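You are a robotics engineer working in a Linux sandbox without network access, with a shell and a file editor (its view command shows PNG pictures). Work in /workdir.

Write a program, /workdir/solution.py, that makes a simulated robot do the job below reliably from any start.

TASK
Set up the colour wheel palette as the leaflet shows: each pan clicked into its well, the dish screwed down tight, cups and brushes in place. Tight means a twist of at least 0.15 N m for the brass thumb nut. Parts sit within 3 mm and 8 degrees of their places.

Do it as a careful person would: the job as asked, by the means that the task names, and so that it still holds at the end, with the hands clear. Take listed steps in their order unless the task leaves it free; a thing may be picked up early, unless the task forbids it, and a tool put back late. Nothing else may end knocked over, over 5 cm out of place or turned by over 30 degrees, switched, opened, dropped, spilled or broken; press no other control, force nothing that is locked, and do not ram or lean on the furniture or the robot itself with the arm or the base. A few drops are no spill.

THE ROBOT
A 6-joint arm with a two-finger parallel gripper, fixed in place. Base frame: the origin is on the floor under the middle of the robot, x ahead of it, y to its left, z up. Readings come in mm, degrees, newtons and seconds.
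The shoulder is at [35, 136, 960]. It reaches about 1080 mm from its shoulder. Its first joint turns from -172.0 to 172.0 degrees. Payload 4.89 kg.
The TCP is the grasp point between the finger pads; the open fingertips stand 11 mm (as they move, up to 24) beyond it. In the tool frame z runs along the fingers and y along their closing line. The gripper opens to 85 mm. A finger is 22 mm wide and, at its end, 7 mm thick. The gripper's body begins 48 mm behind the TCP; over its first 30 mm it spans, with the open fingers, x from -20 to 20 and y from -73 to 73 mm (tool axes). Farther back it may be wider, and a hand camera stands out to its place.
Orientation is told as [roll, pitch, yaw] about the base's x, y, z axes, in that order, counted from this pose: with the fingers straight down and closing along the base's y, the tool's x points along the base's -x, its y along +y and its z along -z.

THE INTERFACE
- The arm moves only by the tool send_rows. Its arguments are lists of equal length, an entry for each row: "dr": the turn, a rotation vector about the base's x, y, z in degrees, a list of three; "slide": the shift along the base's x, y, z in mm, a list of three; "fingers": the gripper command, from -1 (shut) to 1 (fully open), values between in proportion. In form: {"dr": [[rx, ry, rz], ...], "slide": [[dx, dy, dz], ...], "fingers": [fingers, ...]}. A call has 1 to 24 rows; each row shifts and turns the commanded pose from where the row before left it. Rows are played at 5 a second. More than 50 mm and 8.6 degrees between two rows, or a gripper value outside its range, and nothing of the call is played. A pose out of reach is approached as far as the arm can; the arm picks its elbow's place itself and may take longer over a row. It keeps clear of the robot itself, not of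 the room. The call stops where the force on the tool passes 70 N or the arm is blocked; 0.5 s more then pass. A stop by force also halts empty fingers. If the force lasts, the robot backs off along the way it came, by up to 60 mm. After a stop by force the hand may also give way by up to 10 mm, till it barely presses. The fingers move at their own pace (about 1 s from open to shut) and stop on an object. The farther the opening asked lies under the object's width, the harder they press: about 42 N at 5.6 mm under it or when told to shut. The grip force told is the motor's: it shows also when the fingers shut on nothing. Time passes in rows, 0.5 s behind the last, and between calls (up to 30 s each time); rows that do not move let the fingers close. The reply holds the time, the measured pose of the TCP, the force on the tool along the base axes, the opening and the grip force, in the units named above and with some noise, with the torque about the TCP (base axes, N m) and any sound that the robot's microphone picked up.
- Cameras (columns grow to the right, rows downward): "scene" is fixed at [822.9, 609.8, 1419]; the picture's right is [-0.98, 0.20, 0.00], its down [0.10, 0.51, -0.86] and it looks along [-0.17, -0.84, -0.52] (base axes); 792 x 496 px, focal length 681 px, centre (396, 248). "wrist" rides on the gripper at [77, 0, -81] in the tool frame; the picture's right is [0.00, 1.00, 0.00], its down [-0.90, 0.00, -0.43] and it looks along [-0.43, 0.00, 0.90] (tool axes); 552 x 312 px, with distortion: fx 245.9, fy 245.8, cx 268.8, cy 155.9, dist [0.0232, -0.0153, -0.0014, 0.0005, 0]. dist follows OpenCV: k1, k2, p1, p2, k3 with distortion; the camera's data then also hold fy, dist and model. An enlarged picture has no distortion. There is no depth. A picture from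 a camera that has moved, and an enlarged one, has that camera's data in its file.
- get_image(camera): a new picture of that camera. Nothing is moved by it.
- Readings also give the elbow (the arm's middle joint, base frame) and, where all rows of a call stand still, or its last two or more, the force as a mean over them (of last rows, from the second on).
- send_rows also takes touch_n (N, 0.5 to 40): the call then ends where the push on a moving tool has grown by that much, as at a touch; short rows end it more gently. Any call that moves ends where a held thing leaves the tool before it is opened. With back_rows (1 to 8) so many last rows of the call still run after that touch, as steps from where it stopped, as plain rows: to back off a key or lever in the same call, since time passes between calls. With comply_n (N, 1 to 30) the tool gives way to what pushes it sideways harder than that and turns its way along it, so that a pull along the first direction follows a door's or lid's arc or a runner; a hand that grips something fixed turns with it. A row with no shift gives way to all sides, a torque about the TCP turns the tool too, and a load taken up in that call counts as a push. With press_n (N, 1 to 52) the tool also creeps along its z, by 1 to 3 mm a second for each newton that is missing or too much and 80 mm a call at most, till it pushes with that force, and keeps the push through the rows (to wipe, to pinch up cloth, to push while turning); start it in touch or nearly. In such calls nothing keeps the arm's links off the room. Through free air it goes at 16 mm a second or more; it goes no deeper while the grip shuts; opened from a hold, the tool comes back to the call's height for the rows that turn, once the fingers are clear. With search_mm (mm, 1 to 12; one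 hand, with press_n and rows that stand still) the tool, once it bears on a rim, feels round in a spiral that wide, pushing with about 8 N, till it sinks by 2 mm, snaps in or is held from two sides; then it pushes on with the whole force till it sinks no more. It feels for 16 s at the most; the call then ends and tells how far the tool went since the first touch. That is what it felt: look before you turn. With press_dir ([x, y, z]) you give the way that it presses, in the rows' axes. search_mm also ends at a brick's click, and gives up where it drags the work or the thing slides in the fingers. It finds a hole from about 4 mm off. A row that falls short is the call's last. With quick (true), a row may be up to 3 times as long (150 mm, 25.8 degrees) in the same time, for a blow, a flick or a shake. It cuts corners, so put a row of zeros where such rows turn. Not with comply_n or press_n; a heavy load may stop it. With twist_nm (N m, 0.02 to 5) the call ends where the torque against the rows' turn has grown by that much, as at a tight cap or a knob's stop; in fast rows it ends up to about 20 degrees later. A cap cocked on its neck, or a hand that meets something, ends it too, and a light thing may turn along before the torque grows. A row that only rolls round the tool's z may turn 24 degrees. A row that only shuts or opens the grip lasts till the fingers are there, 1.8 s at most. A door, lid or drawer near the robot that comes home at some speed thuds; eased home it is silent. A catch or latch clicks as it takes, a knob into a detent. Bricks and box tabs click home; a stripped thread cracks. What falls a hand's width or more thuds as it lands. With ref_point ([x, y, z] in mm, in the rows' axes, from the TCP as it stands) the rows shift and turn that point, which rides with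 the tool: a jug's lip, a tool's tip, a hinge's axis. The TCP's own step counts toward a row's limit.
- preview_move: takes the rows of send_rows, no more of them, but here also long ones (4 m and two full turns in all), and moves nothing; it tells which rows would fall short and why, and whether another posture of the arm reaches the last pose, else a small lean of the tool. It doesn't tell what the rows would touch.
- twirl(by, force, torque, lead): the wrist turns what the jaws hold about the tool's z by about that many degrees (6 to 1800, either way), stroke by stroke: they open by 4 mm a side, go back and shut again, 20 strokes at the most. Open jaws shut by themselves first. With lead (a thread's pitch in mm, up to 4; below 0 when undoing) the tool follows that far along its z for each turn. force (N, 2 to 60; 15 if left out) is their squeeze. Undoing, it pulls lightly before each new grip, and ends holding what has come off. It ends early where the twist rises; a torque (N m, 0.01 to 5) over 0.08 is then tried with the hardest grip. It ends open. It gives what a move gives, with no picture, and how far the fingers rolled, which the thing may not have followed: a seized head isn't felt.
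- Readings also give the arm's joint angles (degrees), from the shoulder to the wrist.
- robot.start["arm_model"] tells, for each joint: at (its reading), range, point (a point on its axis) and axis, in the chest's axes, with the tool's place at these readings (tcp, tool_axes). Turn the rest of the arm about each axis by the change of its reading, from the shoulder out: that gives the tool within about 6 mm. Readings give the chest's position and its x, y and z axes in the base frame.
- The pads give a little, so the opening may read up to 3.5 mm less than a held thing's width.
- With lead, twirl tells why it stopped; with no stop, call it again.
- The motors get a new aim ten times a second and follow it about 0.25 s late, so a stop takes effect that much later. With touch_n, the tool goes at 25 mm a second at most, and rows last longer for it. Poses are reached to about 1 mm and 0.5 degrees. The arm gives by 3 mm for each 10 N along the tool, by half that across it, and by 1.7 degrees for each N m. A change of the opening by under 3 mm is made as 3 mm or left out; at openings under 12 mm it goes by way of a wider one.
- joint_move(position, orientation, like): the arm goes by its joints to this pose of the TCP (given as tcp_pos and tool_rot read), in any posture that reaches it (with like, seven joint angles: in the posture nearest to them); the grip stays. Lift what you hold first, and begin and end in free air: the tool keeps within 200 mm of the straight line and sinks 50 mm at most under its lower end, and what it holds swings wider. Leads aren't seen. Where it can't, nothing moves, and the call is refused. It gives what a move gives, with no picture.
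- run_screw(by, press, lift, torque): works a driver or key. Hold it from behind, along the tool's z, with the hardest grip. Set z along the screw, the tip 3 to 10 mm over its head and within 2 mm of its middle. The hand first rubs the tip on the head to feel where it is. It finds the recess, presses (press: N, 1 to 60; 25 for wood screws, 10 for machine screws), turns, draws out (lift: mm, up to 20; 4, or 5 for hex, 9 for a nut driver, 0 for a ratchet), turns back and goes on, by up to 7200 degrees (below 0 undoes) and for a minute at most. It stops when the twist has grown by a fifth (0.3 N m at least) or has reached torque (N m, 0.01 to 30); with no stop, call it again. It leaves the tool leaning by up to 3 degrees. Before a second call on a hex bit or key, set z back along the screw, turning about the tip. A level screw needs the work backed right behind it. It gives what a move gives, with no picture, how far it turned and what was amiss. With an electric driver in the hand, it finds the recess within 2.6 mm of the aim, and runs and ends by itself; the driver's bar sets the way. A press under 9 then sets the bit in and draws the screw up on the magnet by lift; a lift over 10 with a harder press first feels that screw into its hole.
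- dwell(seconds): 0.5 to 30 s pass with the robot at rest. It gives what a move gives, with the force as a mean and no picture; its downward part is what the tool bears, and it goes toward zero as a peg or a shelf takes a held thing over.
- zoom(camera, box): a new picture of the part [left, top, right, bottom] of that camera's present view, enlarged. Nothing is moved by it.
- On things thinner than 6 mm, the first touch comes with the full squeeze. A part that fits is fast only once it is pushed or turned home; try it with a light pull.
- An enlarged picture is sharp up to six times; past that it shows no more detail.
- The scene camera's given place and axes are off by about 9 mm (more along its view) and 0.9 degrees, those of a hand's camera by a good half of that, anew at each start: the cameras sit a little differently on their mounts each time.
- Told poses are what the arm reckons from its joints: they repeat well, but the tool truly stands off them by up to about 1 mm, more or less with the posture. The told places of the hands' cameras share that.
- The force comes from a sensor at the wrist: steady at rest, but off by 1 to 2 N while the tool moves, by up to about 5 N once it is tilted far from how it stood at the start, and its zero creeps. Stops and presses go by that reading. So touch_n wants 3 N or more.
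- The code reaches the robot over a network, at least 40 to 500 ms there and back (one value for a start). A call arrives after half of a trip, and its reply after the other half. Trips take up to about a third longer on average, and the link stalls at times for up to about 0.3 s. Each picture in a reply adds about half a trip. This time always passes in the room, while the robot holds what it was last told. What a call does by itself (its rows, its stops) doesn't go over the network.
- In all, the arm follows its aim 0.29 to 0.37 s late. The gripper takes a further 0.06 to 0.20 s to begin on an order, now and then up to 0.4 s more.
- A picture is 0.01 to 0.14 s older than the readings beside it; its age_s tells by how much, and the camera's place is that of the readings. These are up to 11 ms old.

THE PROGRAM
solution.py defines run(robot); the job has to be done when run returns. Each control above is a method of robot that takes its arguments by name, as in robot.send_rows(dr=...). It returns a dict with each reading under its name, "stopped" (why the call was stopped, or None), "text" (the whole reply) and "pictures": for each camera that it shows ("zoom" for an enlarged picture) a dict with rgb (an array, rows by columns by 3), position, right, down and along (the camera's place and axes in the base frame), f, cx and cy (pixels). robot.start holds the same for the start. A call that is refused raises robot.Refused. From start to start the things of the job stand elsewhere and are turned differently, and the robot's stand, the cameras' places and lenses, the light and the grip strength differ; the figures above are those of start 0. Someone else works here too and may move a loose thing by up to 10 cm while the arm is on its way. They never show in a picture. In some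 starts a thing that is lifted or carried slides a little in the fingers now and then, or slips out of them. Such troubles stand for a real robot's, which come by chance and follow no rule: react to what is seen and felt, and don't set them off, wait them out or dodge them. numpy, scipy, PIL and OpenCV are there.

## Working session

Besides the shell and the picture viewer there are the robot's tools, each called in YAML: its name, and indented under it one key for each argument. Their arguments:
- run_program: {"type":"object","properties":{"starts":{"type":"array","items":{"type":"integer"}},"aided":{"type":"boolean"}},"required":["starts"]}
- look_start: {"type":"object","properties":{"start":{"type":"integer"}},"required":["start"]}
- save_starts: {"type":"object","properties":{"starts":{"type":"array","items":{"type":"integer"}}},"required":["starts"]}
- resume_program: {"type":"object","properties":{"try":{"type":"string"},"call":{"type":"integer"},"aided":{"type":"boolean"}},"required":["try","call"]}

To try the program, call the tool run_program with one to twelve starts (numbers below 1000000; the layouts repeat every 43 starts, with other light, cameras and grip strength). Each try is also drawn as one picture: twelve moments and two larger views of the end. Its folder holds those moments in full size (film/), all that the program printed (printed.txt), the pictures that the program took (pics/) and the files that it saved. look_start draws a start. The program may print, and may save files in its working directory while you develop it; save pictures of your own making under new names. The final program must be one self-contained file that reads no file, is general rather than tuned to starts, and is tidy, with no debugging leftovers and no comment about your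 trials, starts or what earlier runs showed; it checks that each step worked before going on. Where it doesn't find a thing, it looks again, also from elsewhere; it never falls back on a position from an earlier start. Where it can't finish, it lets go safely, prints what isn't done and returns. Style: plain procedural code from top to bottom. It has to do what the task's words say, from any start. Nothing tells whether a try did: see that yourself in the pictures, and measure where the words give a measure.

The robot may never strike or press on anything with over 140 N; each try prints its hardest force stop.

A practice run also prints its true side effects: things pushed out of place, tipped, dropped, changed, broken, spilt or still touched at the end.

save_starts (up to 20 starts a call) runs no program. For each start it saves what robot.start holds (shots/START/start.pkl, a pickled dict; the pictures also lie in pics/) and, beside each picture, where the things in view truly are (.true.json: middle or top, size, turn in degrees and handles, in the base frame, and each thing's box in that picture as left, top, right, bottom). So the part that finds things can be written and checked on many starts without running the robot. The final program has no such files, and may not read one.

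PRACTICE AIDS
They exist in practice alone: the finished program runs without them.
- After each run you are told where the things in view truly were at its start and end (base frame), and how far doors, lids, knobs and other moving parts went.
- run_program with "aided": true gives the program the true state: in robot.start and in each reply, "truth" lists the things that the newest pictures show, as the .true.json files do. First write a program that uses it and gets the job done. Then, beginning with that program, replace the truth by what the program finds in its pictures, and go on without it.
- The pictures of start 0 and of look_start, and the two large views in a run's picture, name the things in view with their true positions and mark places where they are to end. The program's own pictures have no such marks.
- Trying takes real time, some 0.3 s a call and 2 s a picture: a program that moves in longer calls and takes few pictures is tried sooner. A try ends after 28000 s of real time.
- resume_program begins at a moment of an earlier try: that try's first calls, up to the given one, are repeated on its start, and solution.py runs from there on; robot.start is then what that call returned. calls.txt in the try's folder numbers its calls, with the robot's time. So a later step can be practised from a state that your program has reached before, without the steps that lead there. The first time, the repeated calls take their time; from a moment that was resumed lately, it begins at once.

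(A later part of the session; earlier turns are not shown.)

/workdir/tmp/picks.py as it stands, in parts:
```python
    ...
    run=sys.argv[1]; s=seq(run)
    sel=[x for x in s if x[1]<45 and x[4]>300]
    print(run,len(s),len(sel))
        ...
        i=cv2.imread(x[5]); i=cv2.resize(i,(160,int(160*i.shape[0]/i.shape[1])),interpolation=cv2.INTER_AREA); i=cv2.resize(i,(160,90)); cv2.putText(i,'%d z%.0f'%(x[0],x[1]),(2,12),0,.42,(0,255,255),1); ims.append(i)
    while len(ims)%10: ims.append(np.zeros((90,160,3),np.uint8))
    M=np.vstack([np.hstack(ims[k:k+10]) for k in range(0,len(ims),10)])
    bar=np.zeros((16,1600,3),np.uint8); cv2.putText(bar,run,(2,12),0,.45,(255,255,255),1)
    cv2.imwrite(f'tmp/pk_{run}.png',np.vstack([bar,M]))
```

View /workdir/tmp/pkk0.png

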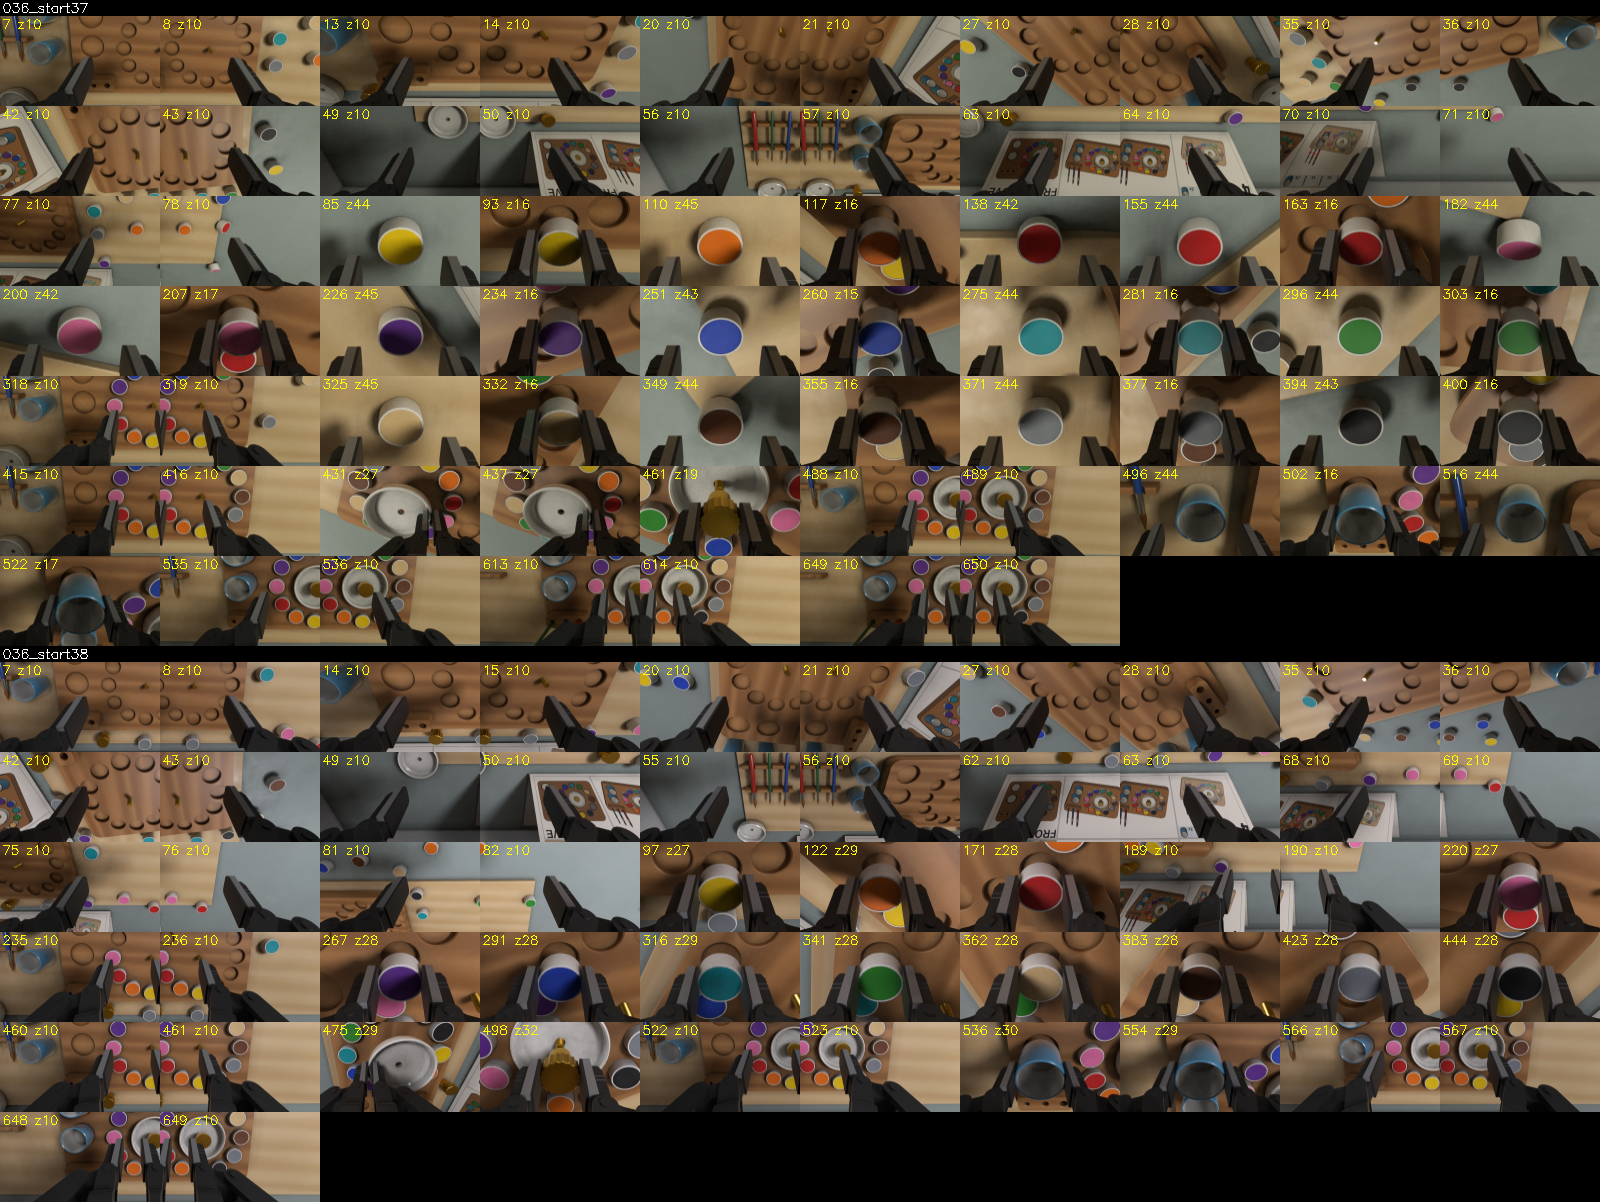

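```bash
cd /workdir && sed -i 's/x\[1\]<45 and x\[4\]>300/x[1]<75 and abs(x[2])<32 and x[4]>300 and not abs(x[1]-10)<.8/; s/len(ims)%10/len(ims)%12/; s/ims\[k:k+10\]/ims[k:k+12]/; s/len(ims),10)/len(ims),12)/; s/(16,1600,3)/(16,1920,3)/' tmp/picks.py && for d in runs/036_* runs/037_*; do python3 tmp/picks.py $(basename $d); done; rm -rf __pycache__
python3 - <<'E'
import cv2,glob,numpy as np
fs=sorted(glob.glob('/workdir/tmp/pk_03[67]*.png'))
for k,g in enumerate([fs[:3],fs[3:6],fs[6:]]): cv2.imwrite(f'/workdir/tmp/pkk{k}.png',np.vstack([cv2.imread(f) for f in g]))
E
sed -n 1526,1537p solution.py
```

```text
036_start37 248 32
036_start38 253 34
036_start39 294 33
036_start40 277 34
036_start41 253 35
036_start42 285 34
037_start318540 288 31
037_start555123 282 37
037_start70211 239 32
037_start904477 253 33
def set_aside(away_from=None):
    """Put the load down on a free spot, or a brush into its notch, to be taken anew."""
    place, axes = resting_place(away_from)
    if arm.load.kind not in BRUSHES:
        travel(place + 65. * UP, axes, rest=2)
        note(snap())
        place, axes = resting_place(away_from)
    travel(place + 14. * UP, axes, rest=1)
    shift(-24. * UP, 2., touch_n=4.)
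    check_hold()
    release()
```

View /workdir/tmp/pkk0.png

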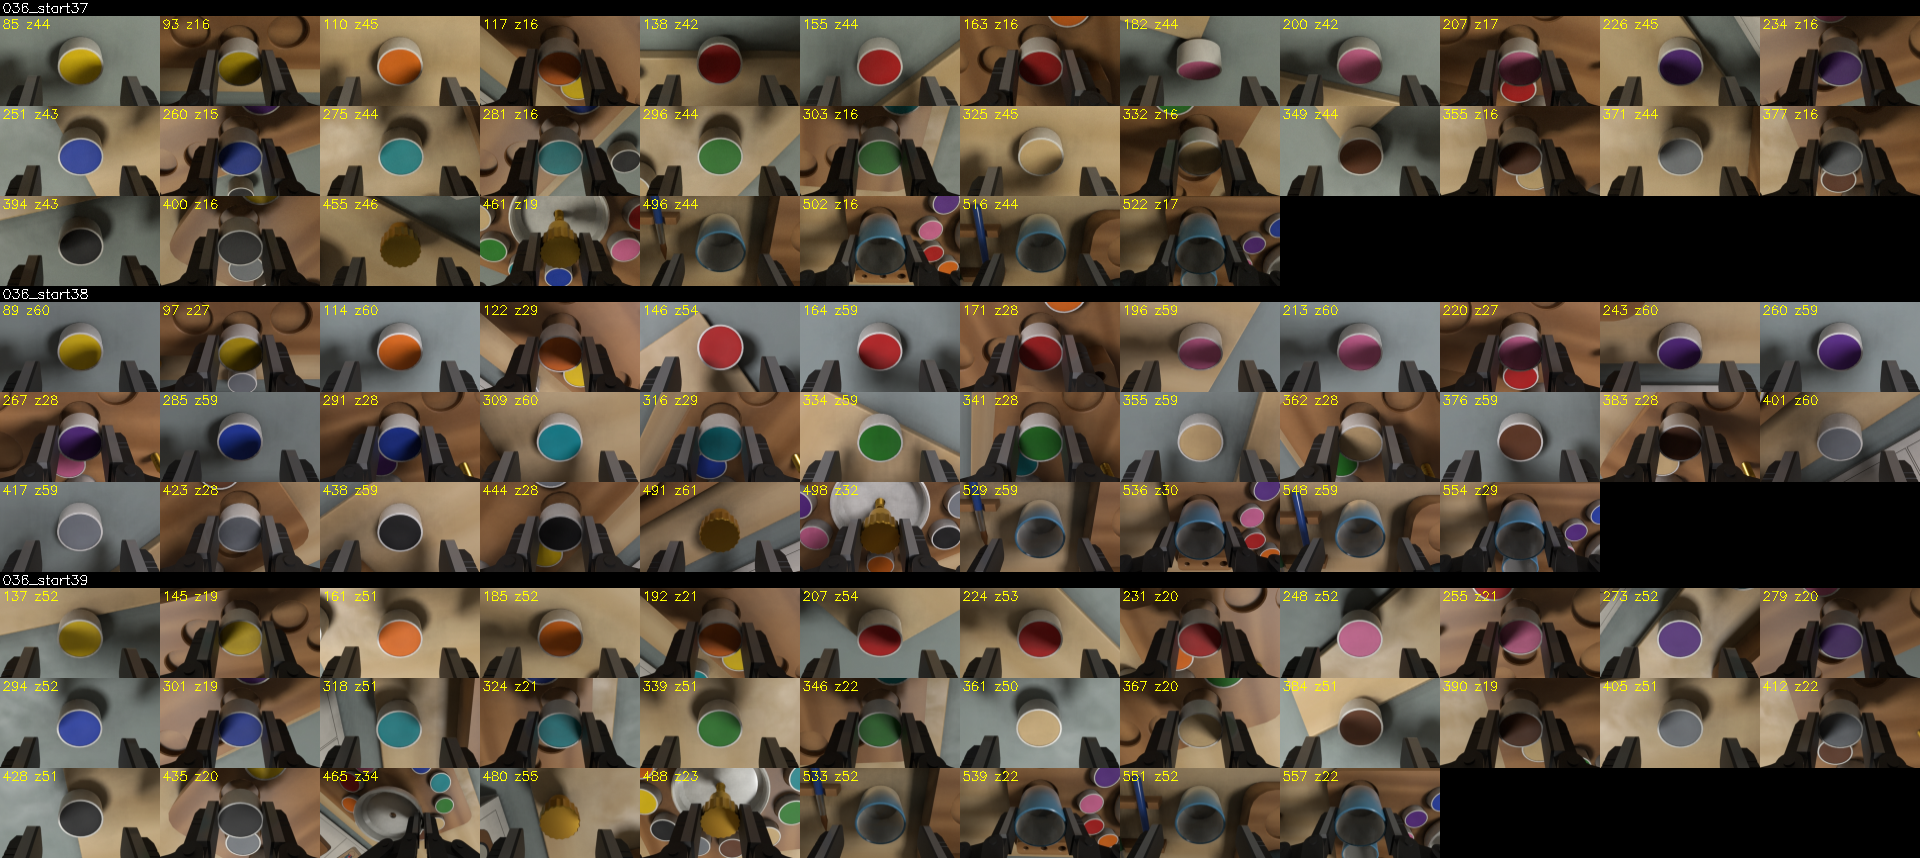

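View /workdir/tmp/pkk1.png

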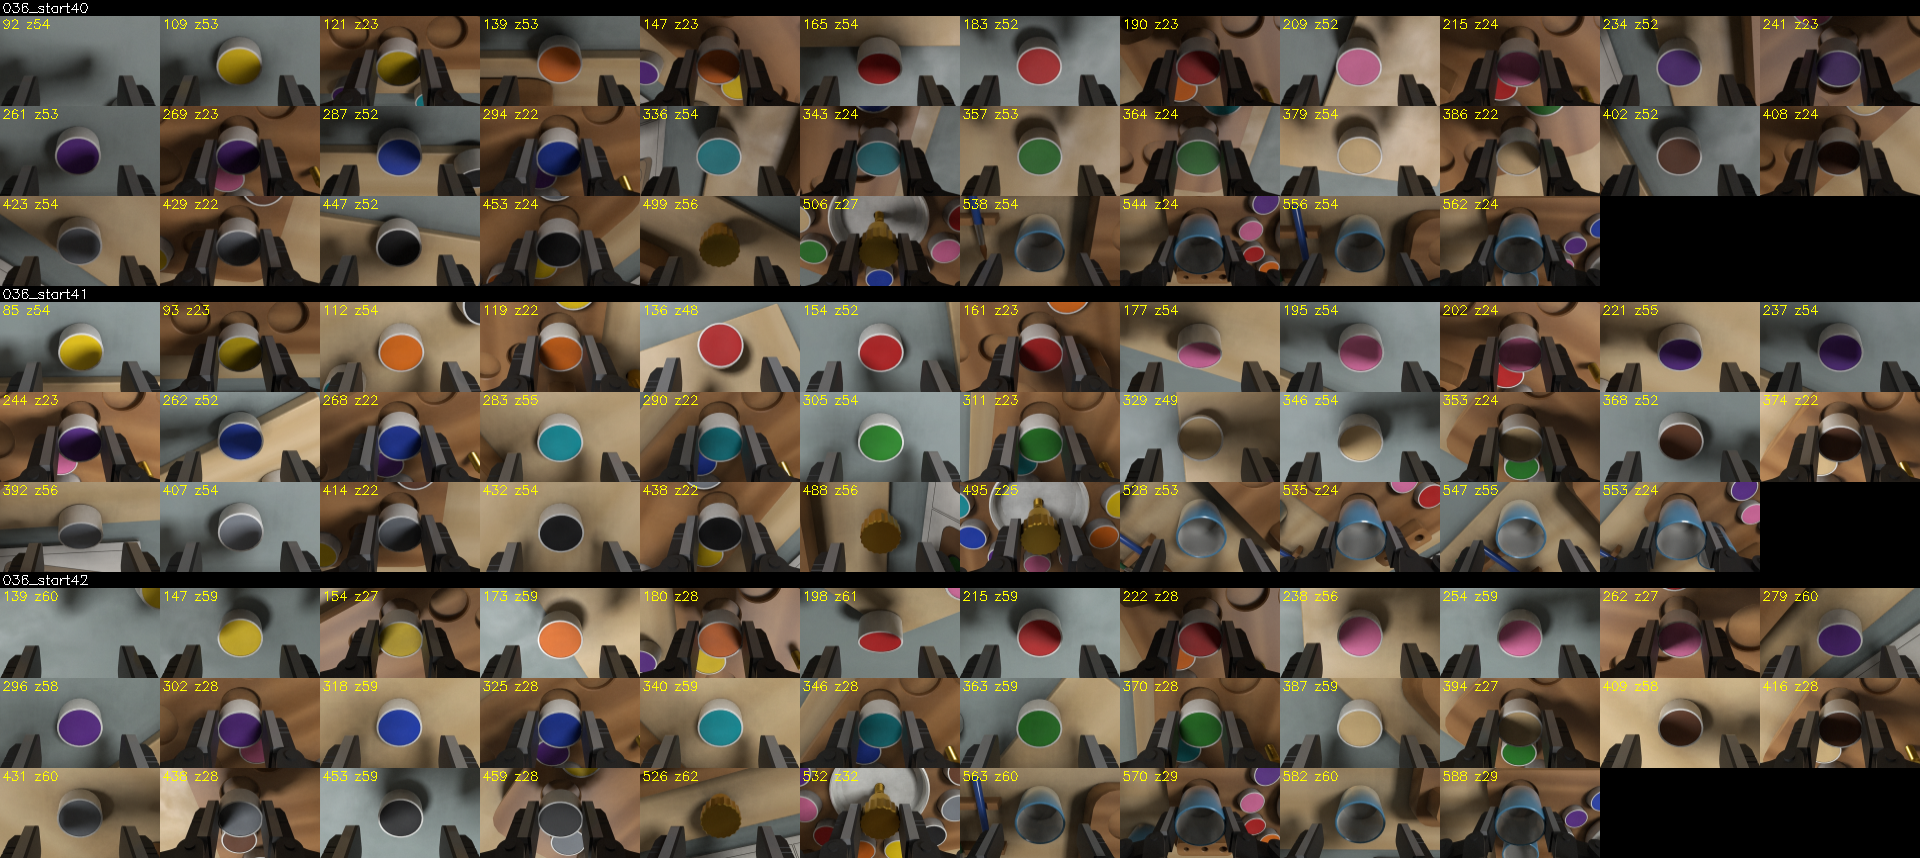

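View /workdir/tmp/pkk2.png

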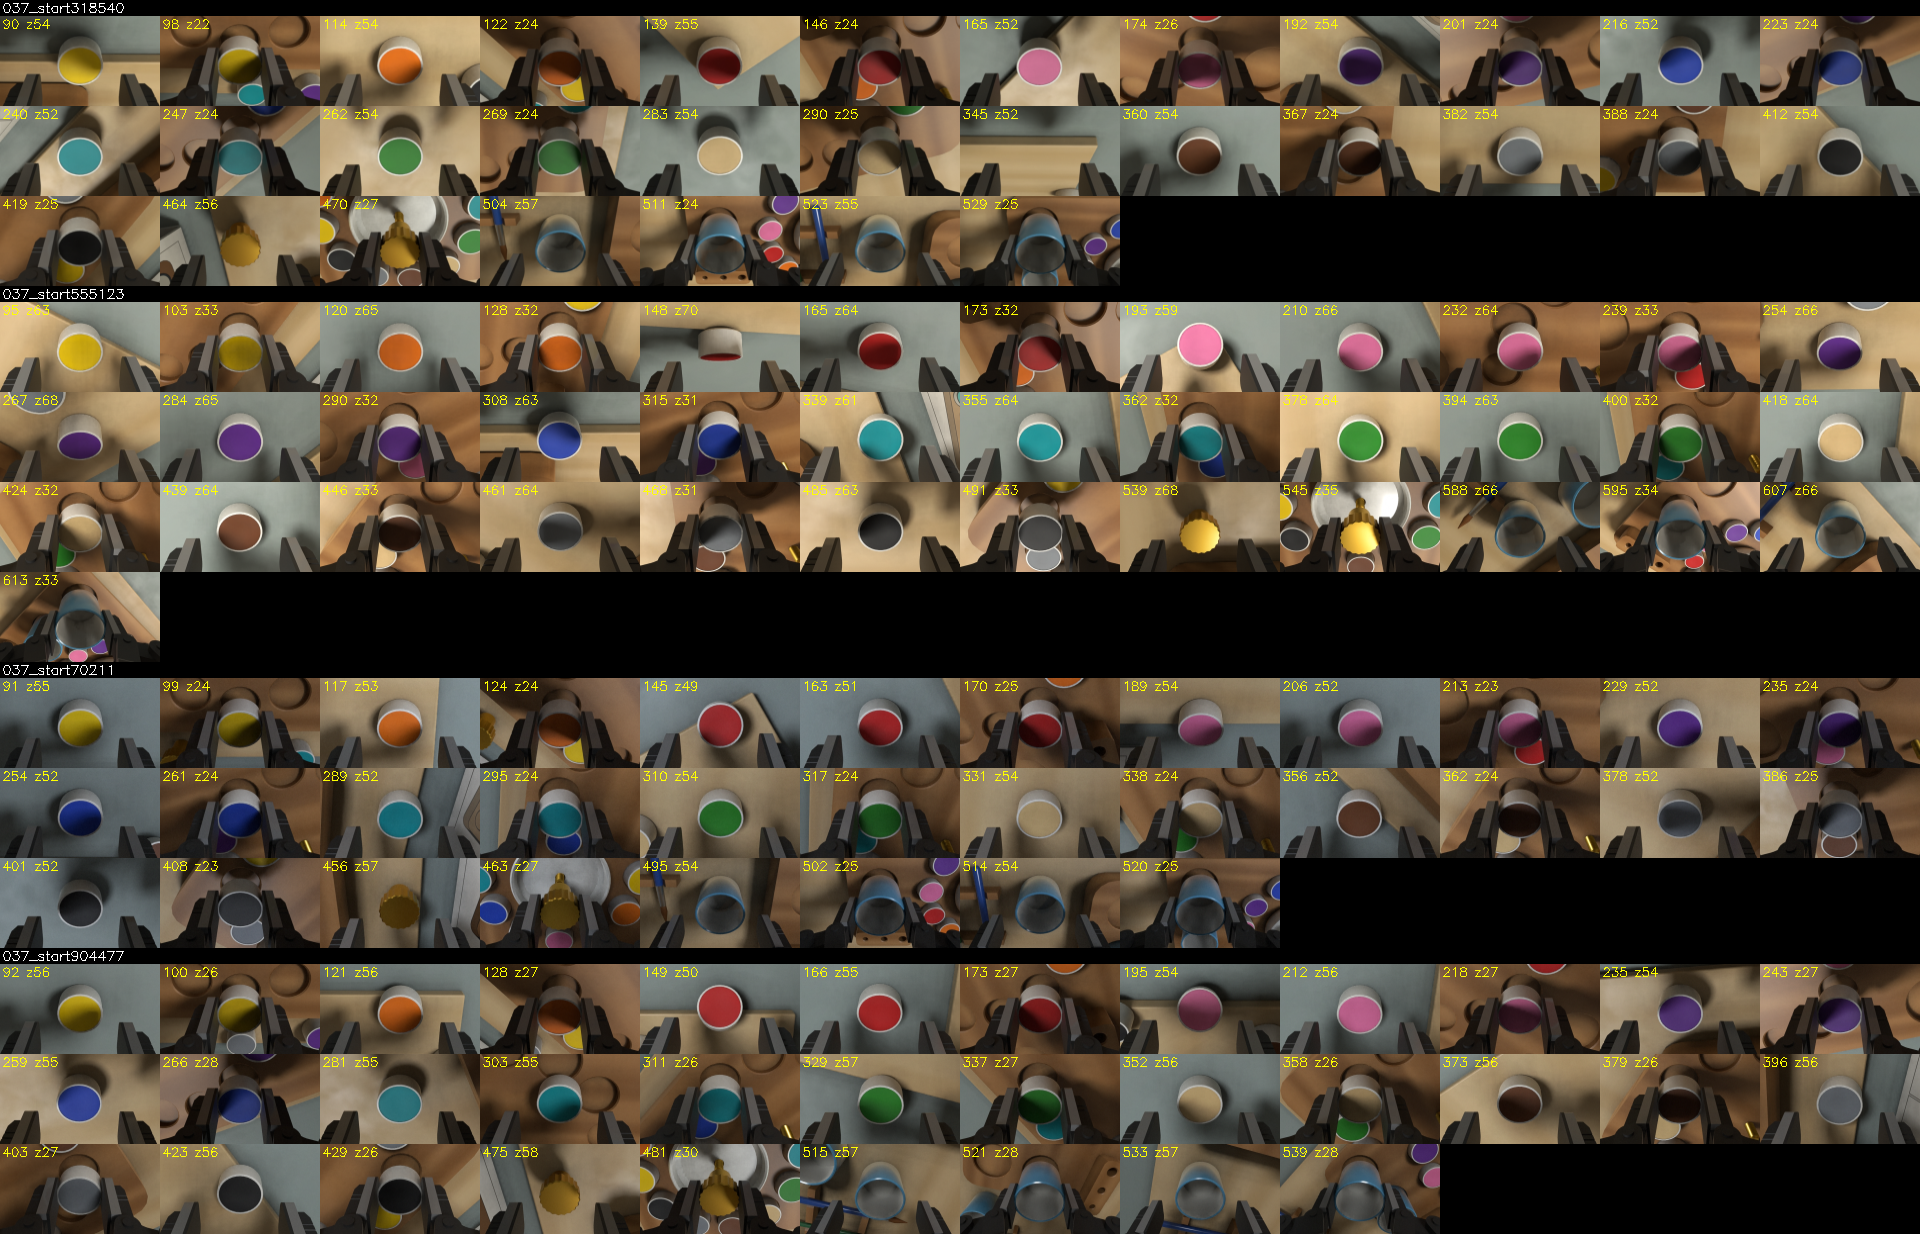

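```bash
cd /workdir && cat > tmp/br.py <<'E'
import glob,os,cv2,numpy as np
R={'036_start37':523,'036_start38':555,'036_start39':558,'036_start40':563,'036_start41':554,'036_start42':589,'037_start318540':530,'037_start555123':614,'037_start70211':521,'037_start904477':540}
def sheet(run,a,b):
    fs=[f for f in glob.glob(f'runs/{run}/pics/*.png') if a<=int(os.path.basename(f).split('_')[0])<=b]; fs.sort(key=lambda f:int(os.path.basename(f).split('_')[0]))
    ims=[]
    for f in fs:
        i=cv2.resize(cv2.imread(f),(120,68),interpolation=cv2.INTER_AREA); i=np.clip(i*1.35,0,255).astype(np.uint8); cv2.putText(i,os.path.basename(f).split('_')[0],(2,10),0,.35,(0,255,255),1); ims.append(i)
    while len(ims)%16: ims.append(np.zeros((68,120,3),np.uint8))
    bar=np.zeros((14,1920,3),np.uint8); cv2.putText(bar,run,(2,11),0,.42,(255,255,255),1)
    return np.vstack([bar]+[np.hstack(ims[k:k+16]) for k in range(0,len(ims),16)])
S=[sheet(r,a+18,9999) for r,a in R.items()]
cv2.imwrite('tmp/b0.png',np.vstack(S[:5])); cv2.imwrite('tmp/b1.png',np.vstack(S[5:]))
cv2.imwrite('tmp/b2.png',np.vstack([sheet('036_start39',155,195),sheet('036_start40',232,272),sheet('037_start555123',208,292),sheet('037_start904477',279,313)]))
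E
python3 tmp/br.py
```

```text
(no output)
```

View /workdir/tmp/b0.png

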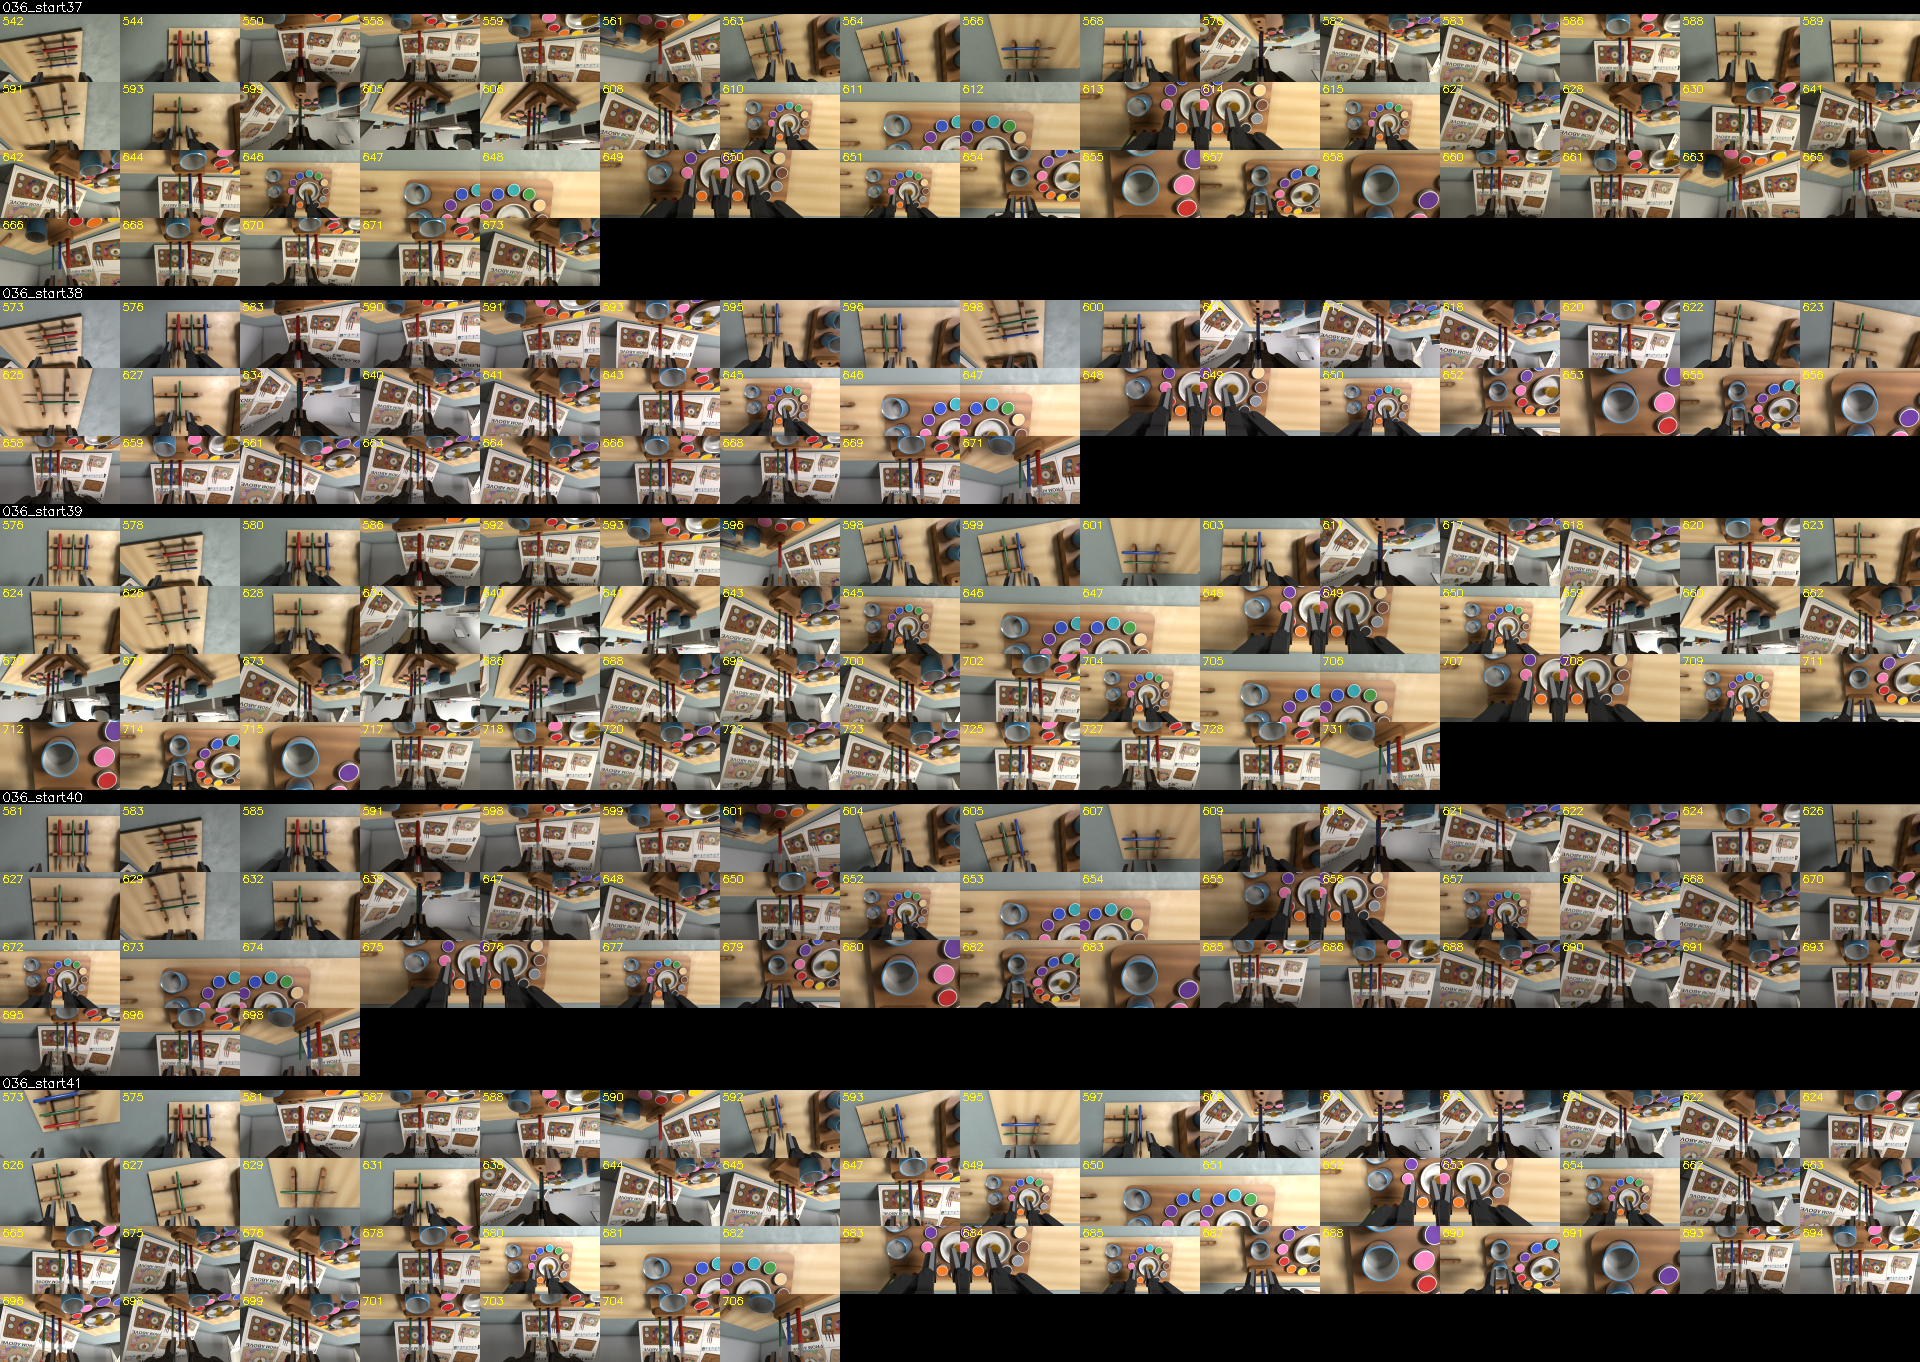

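View /workdir/tmp/b1.png

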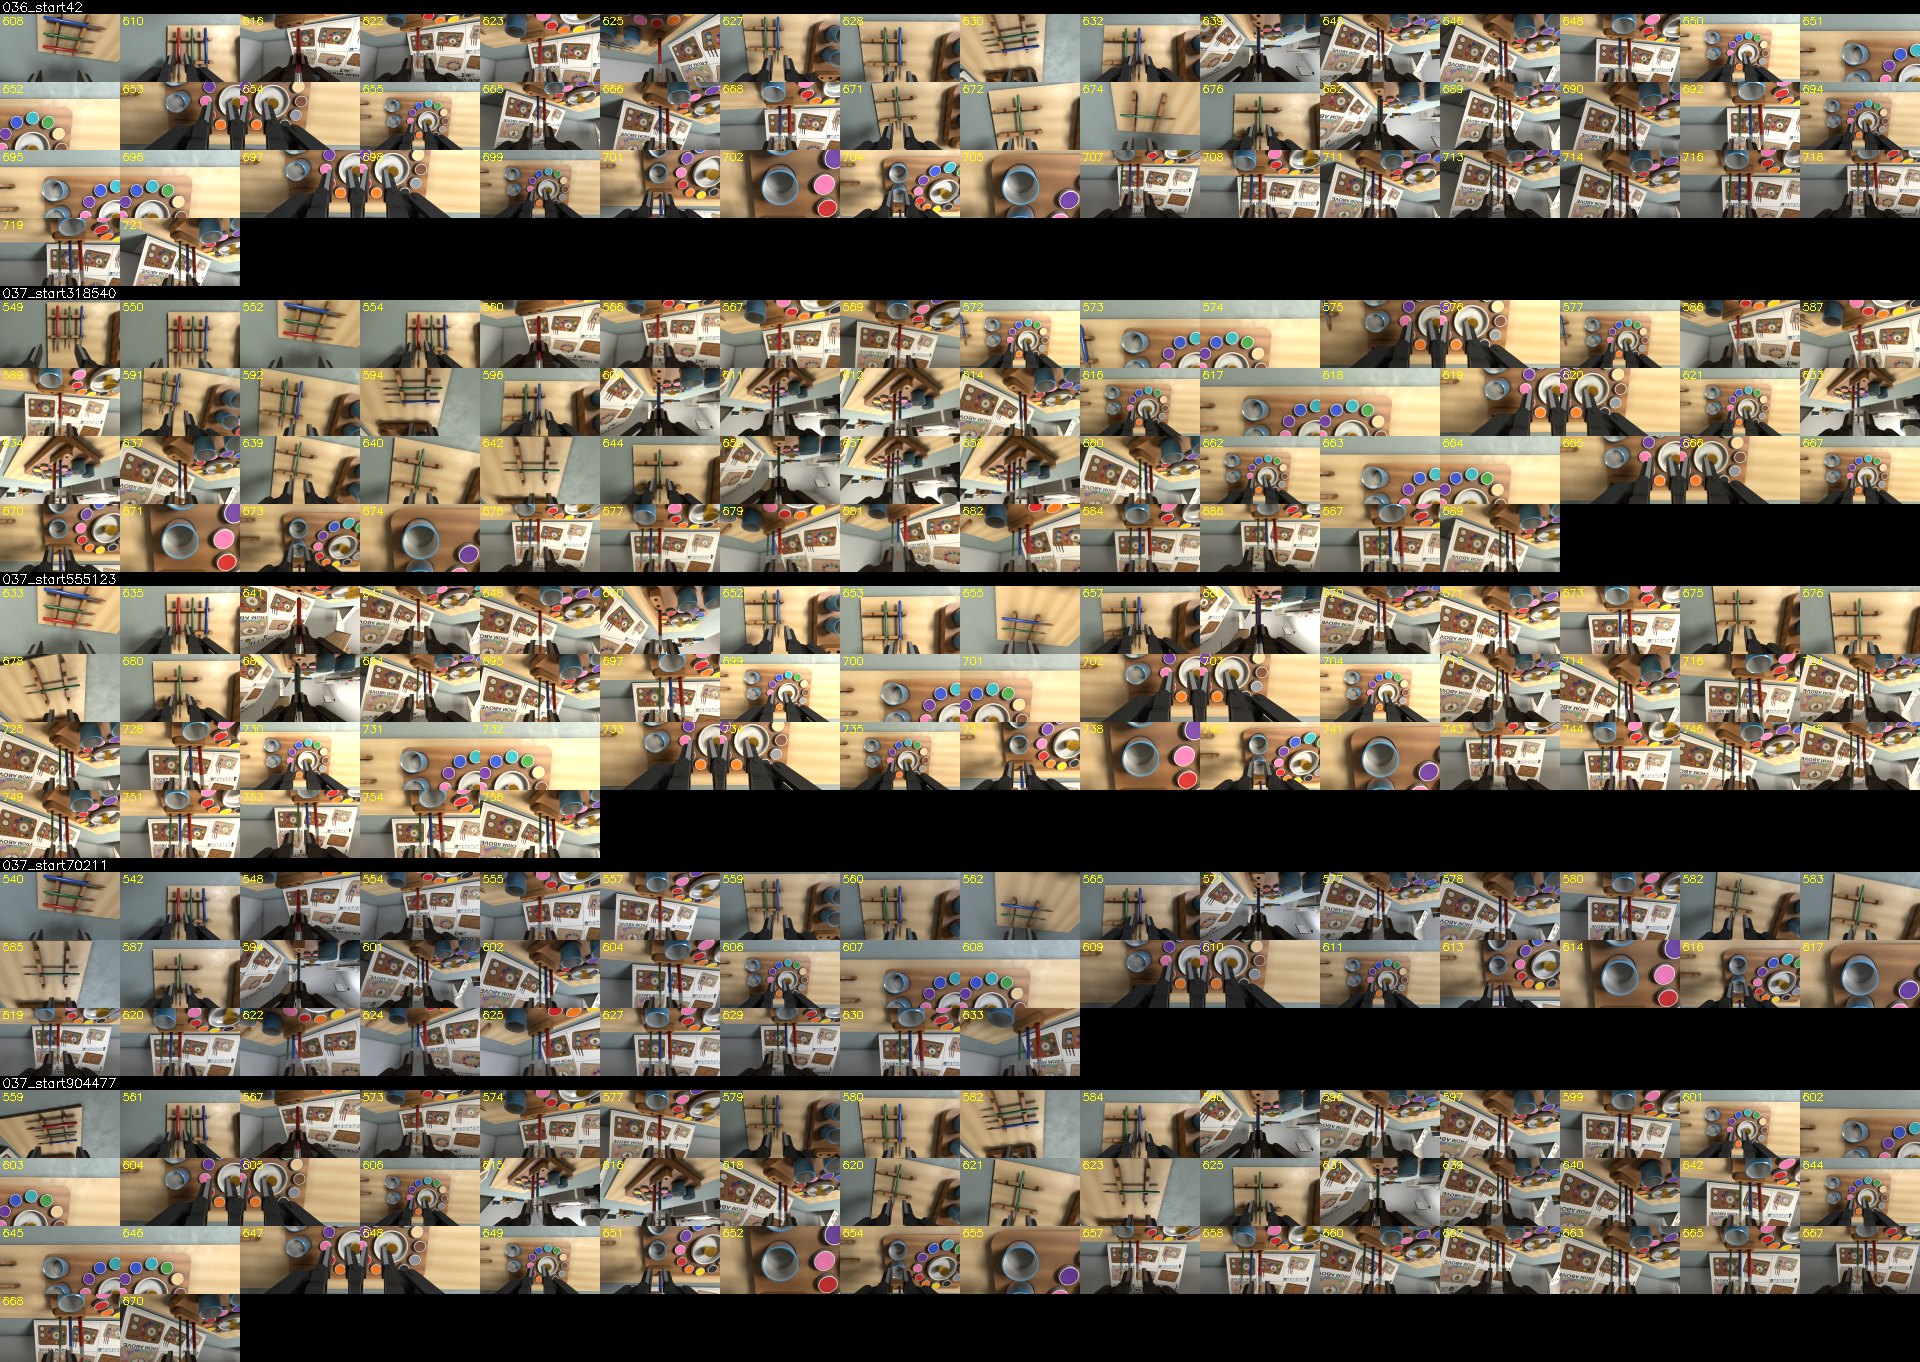

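View /workdir/tmp/b2.png

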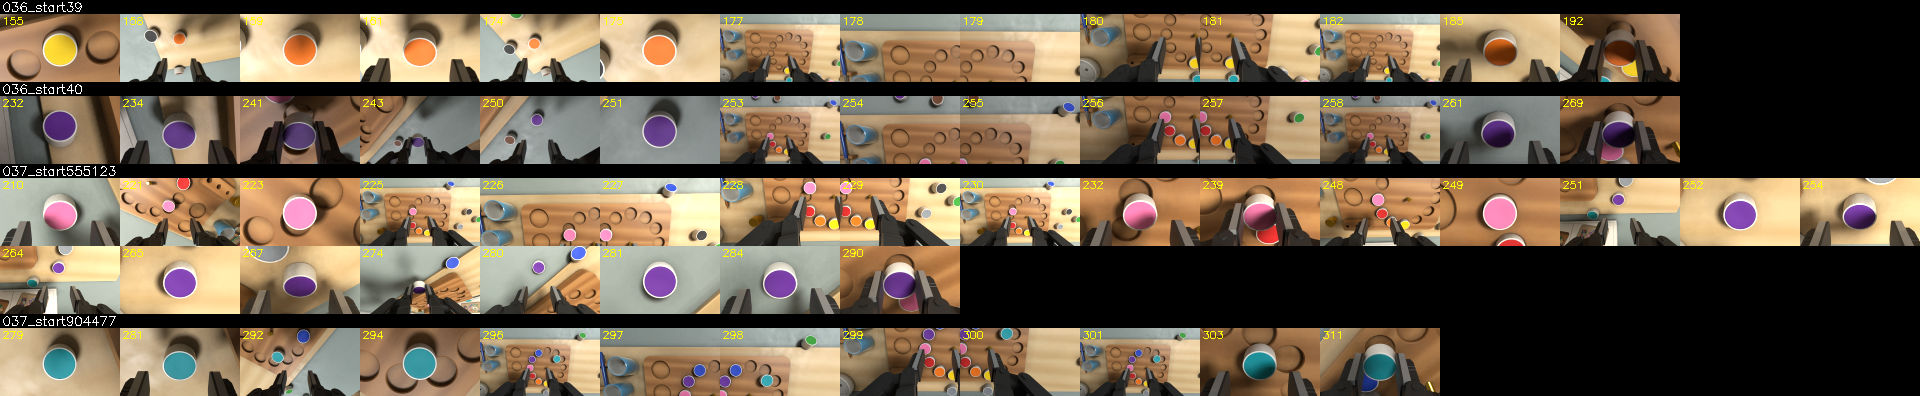

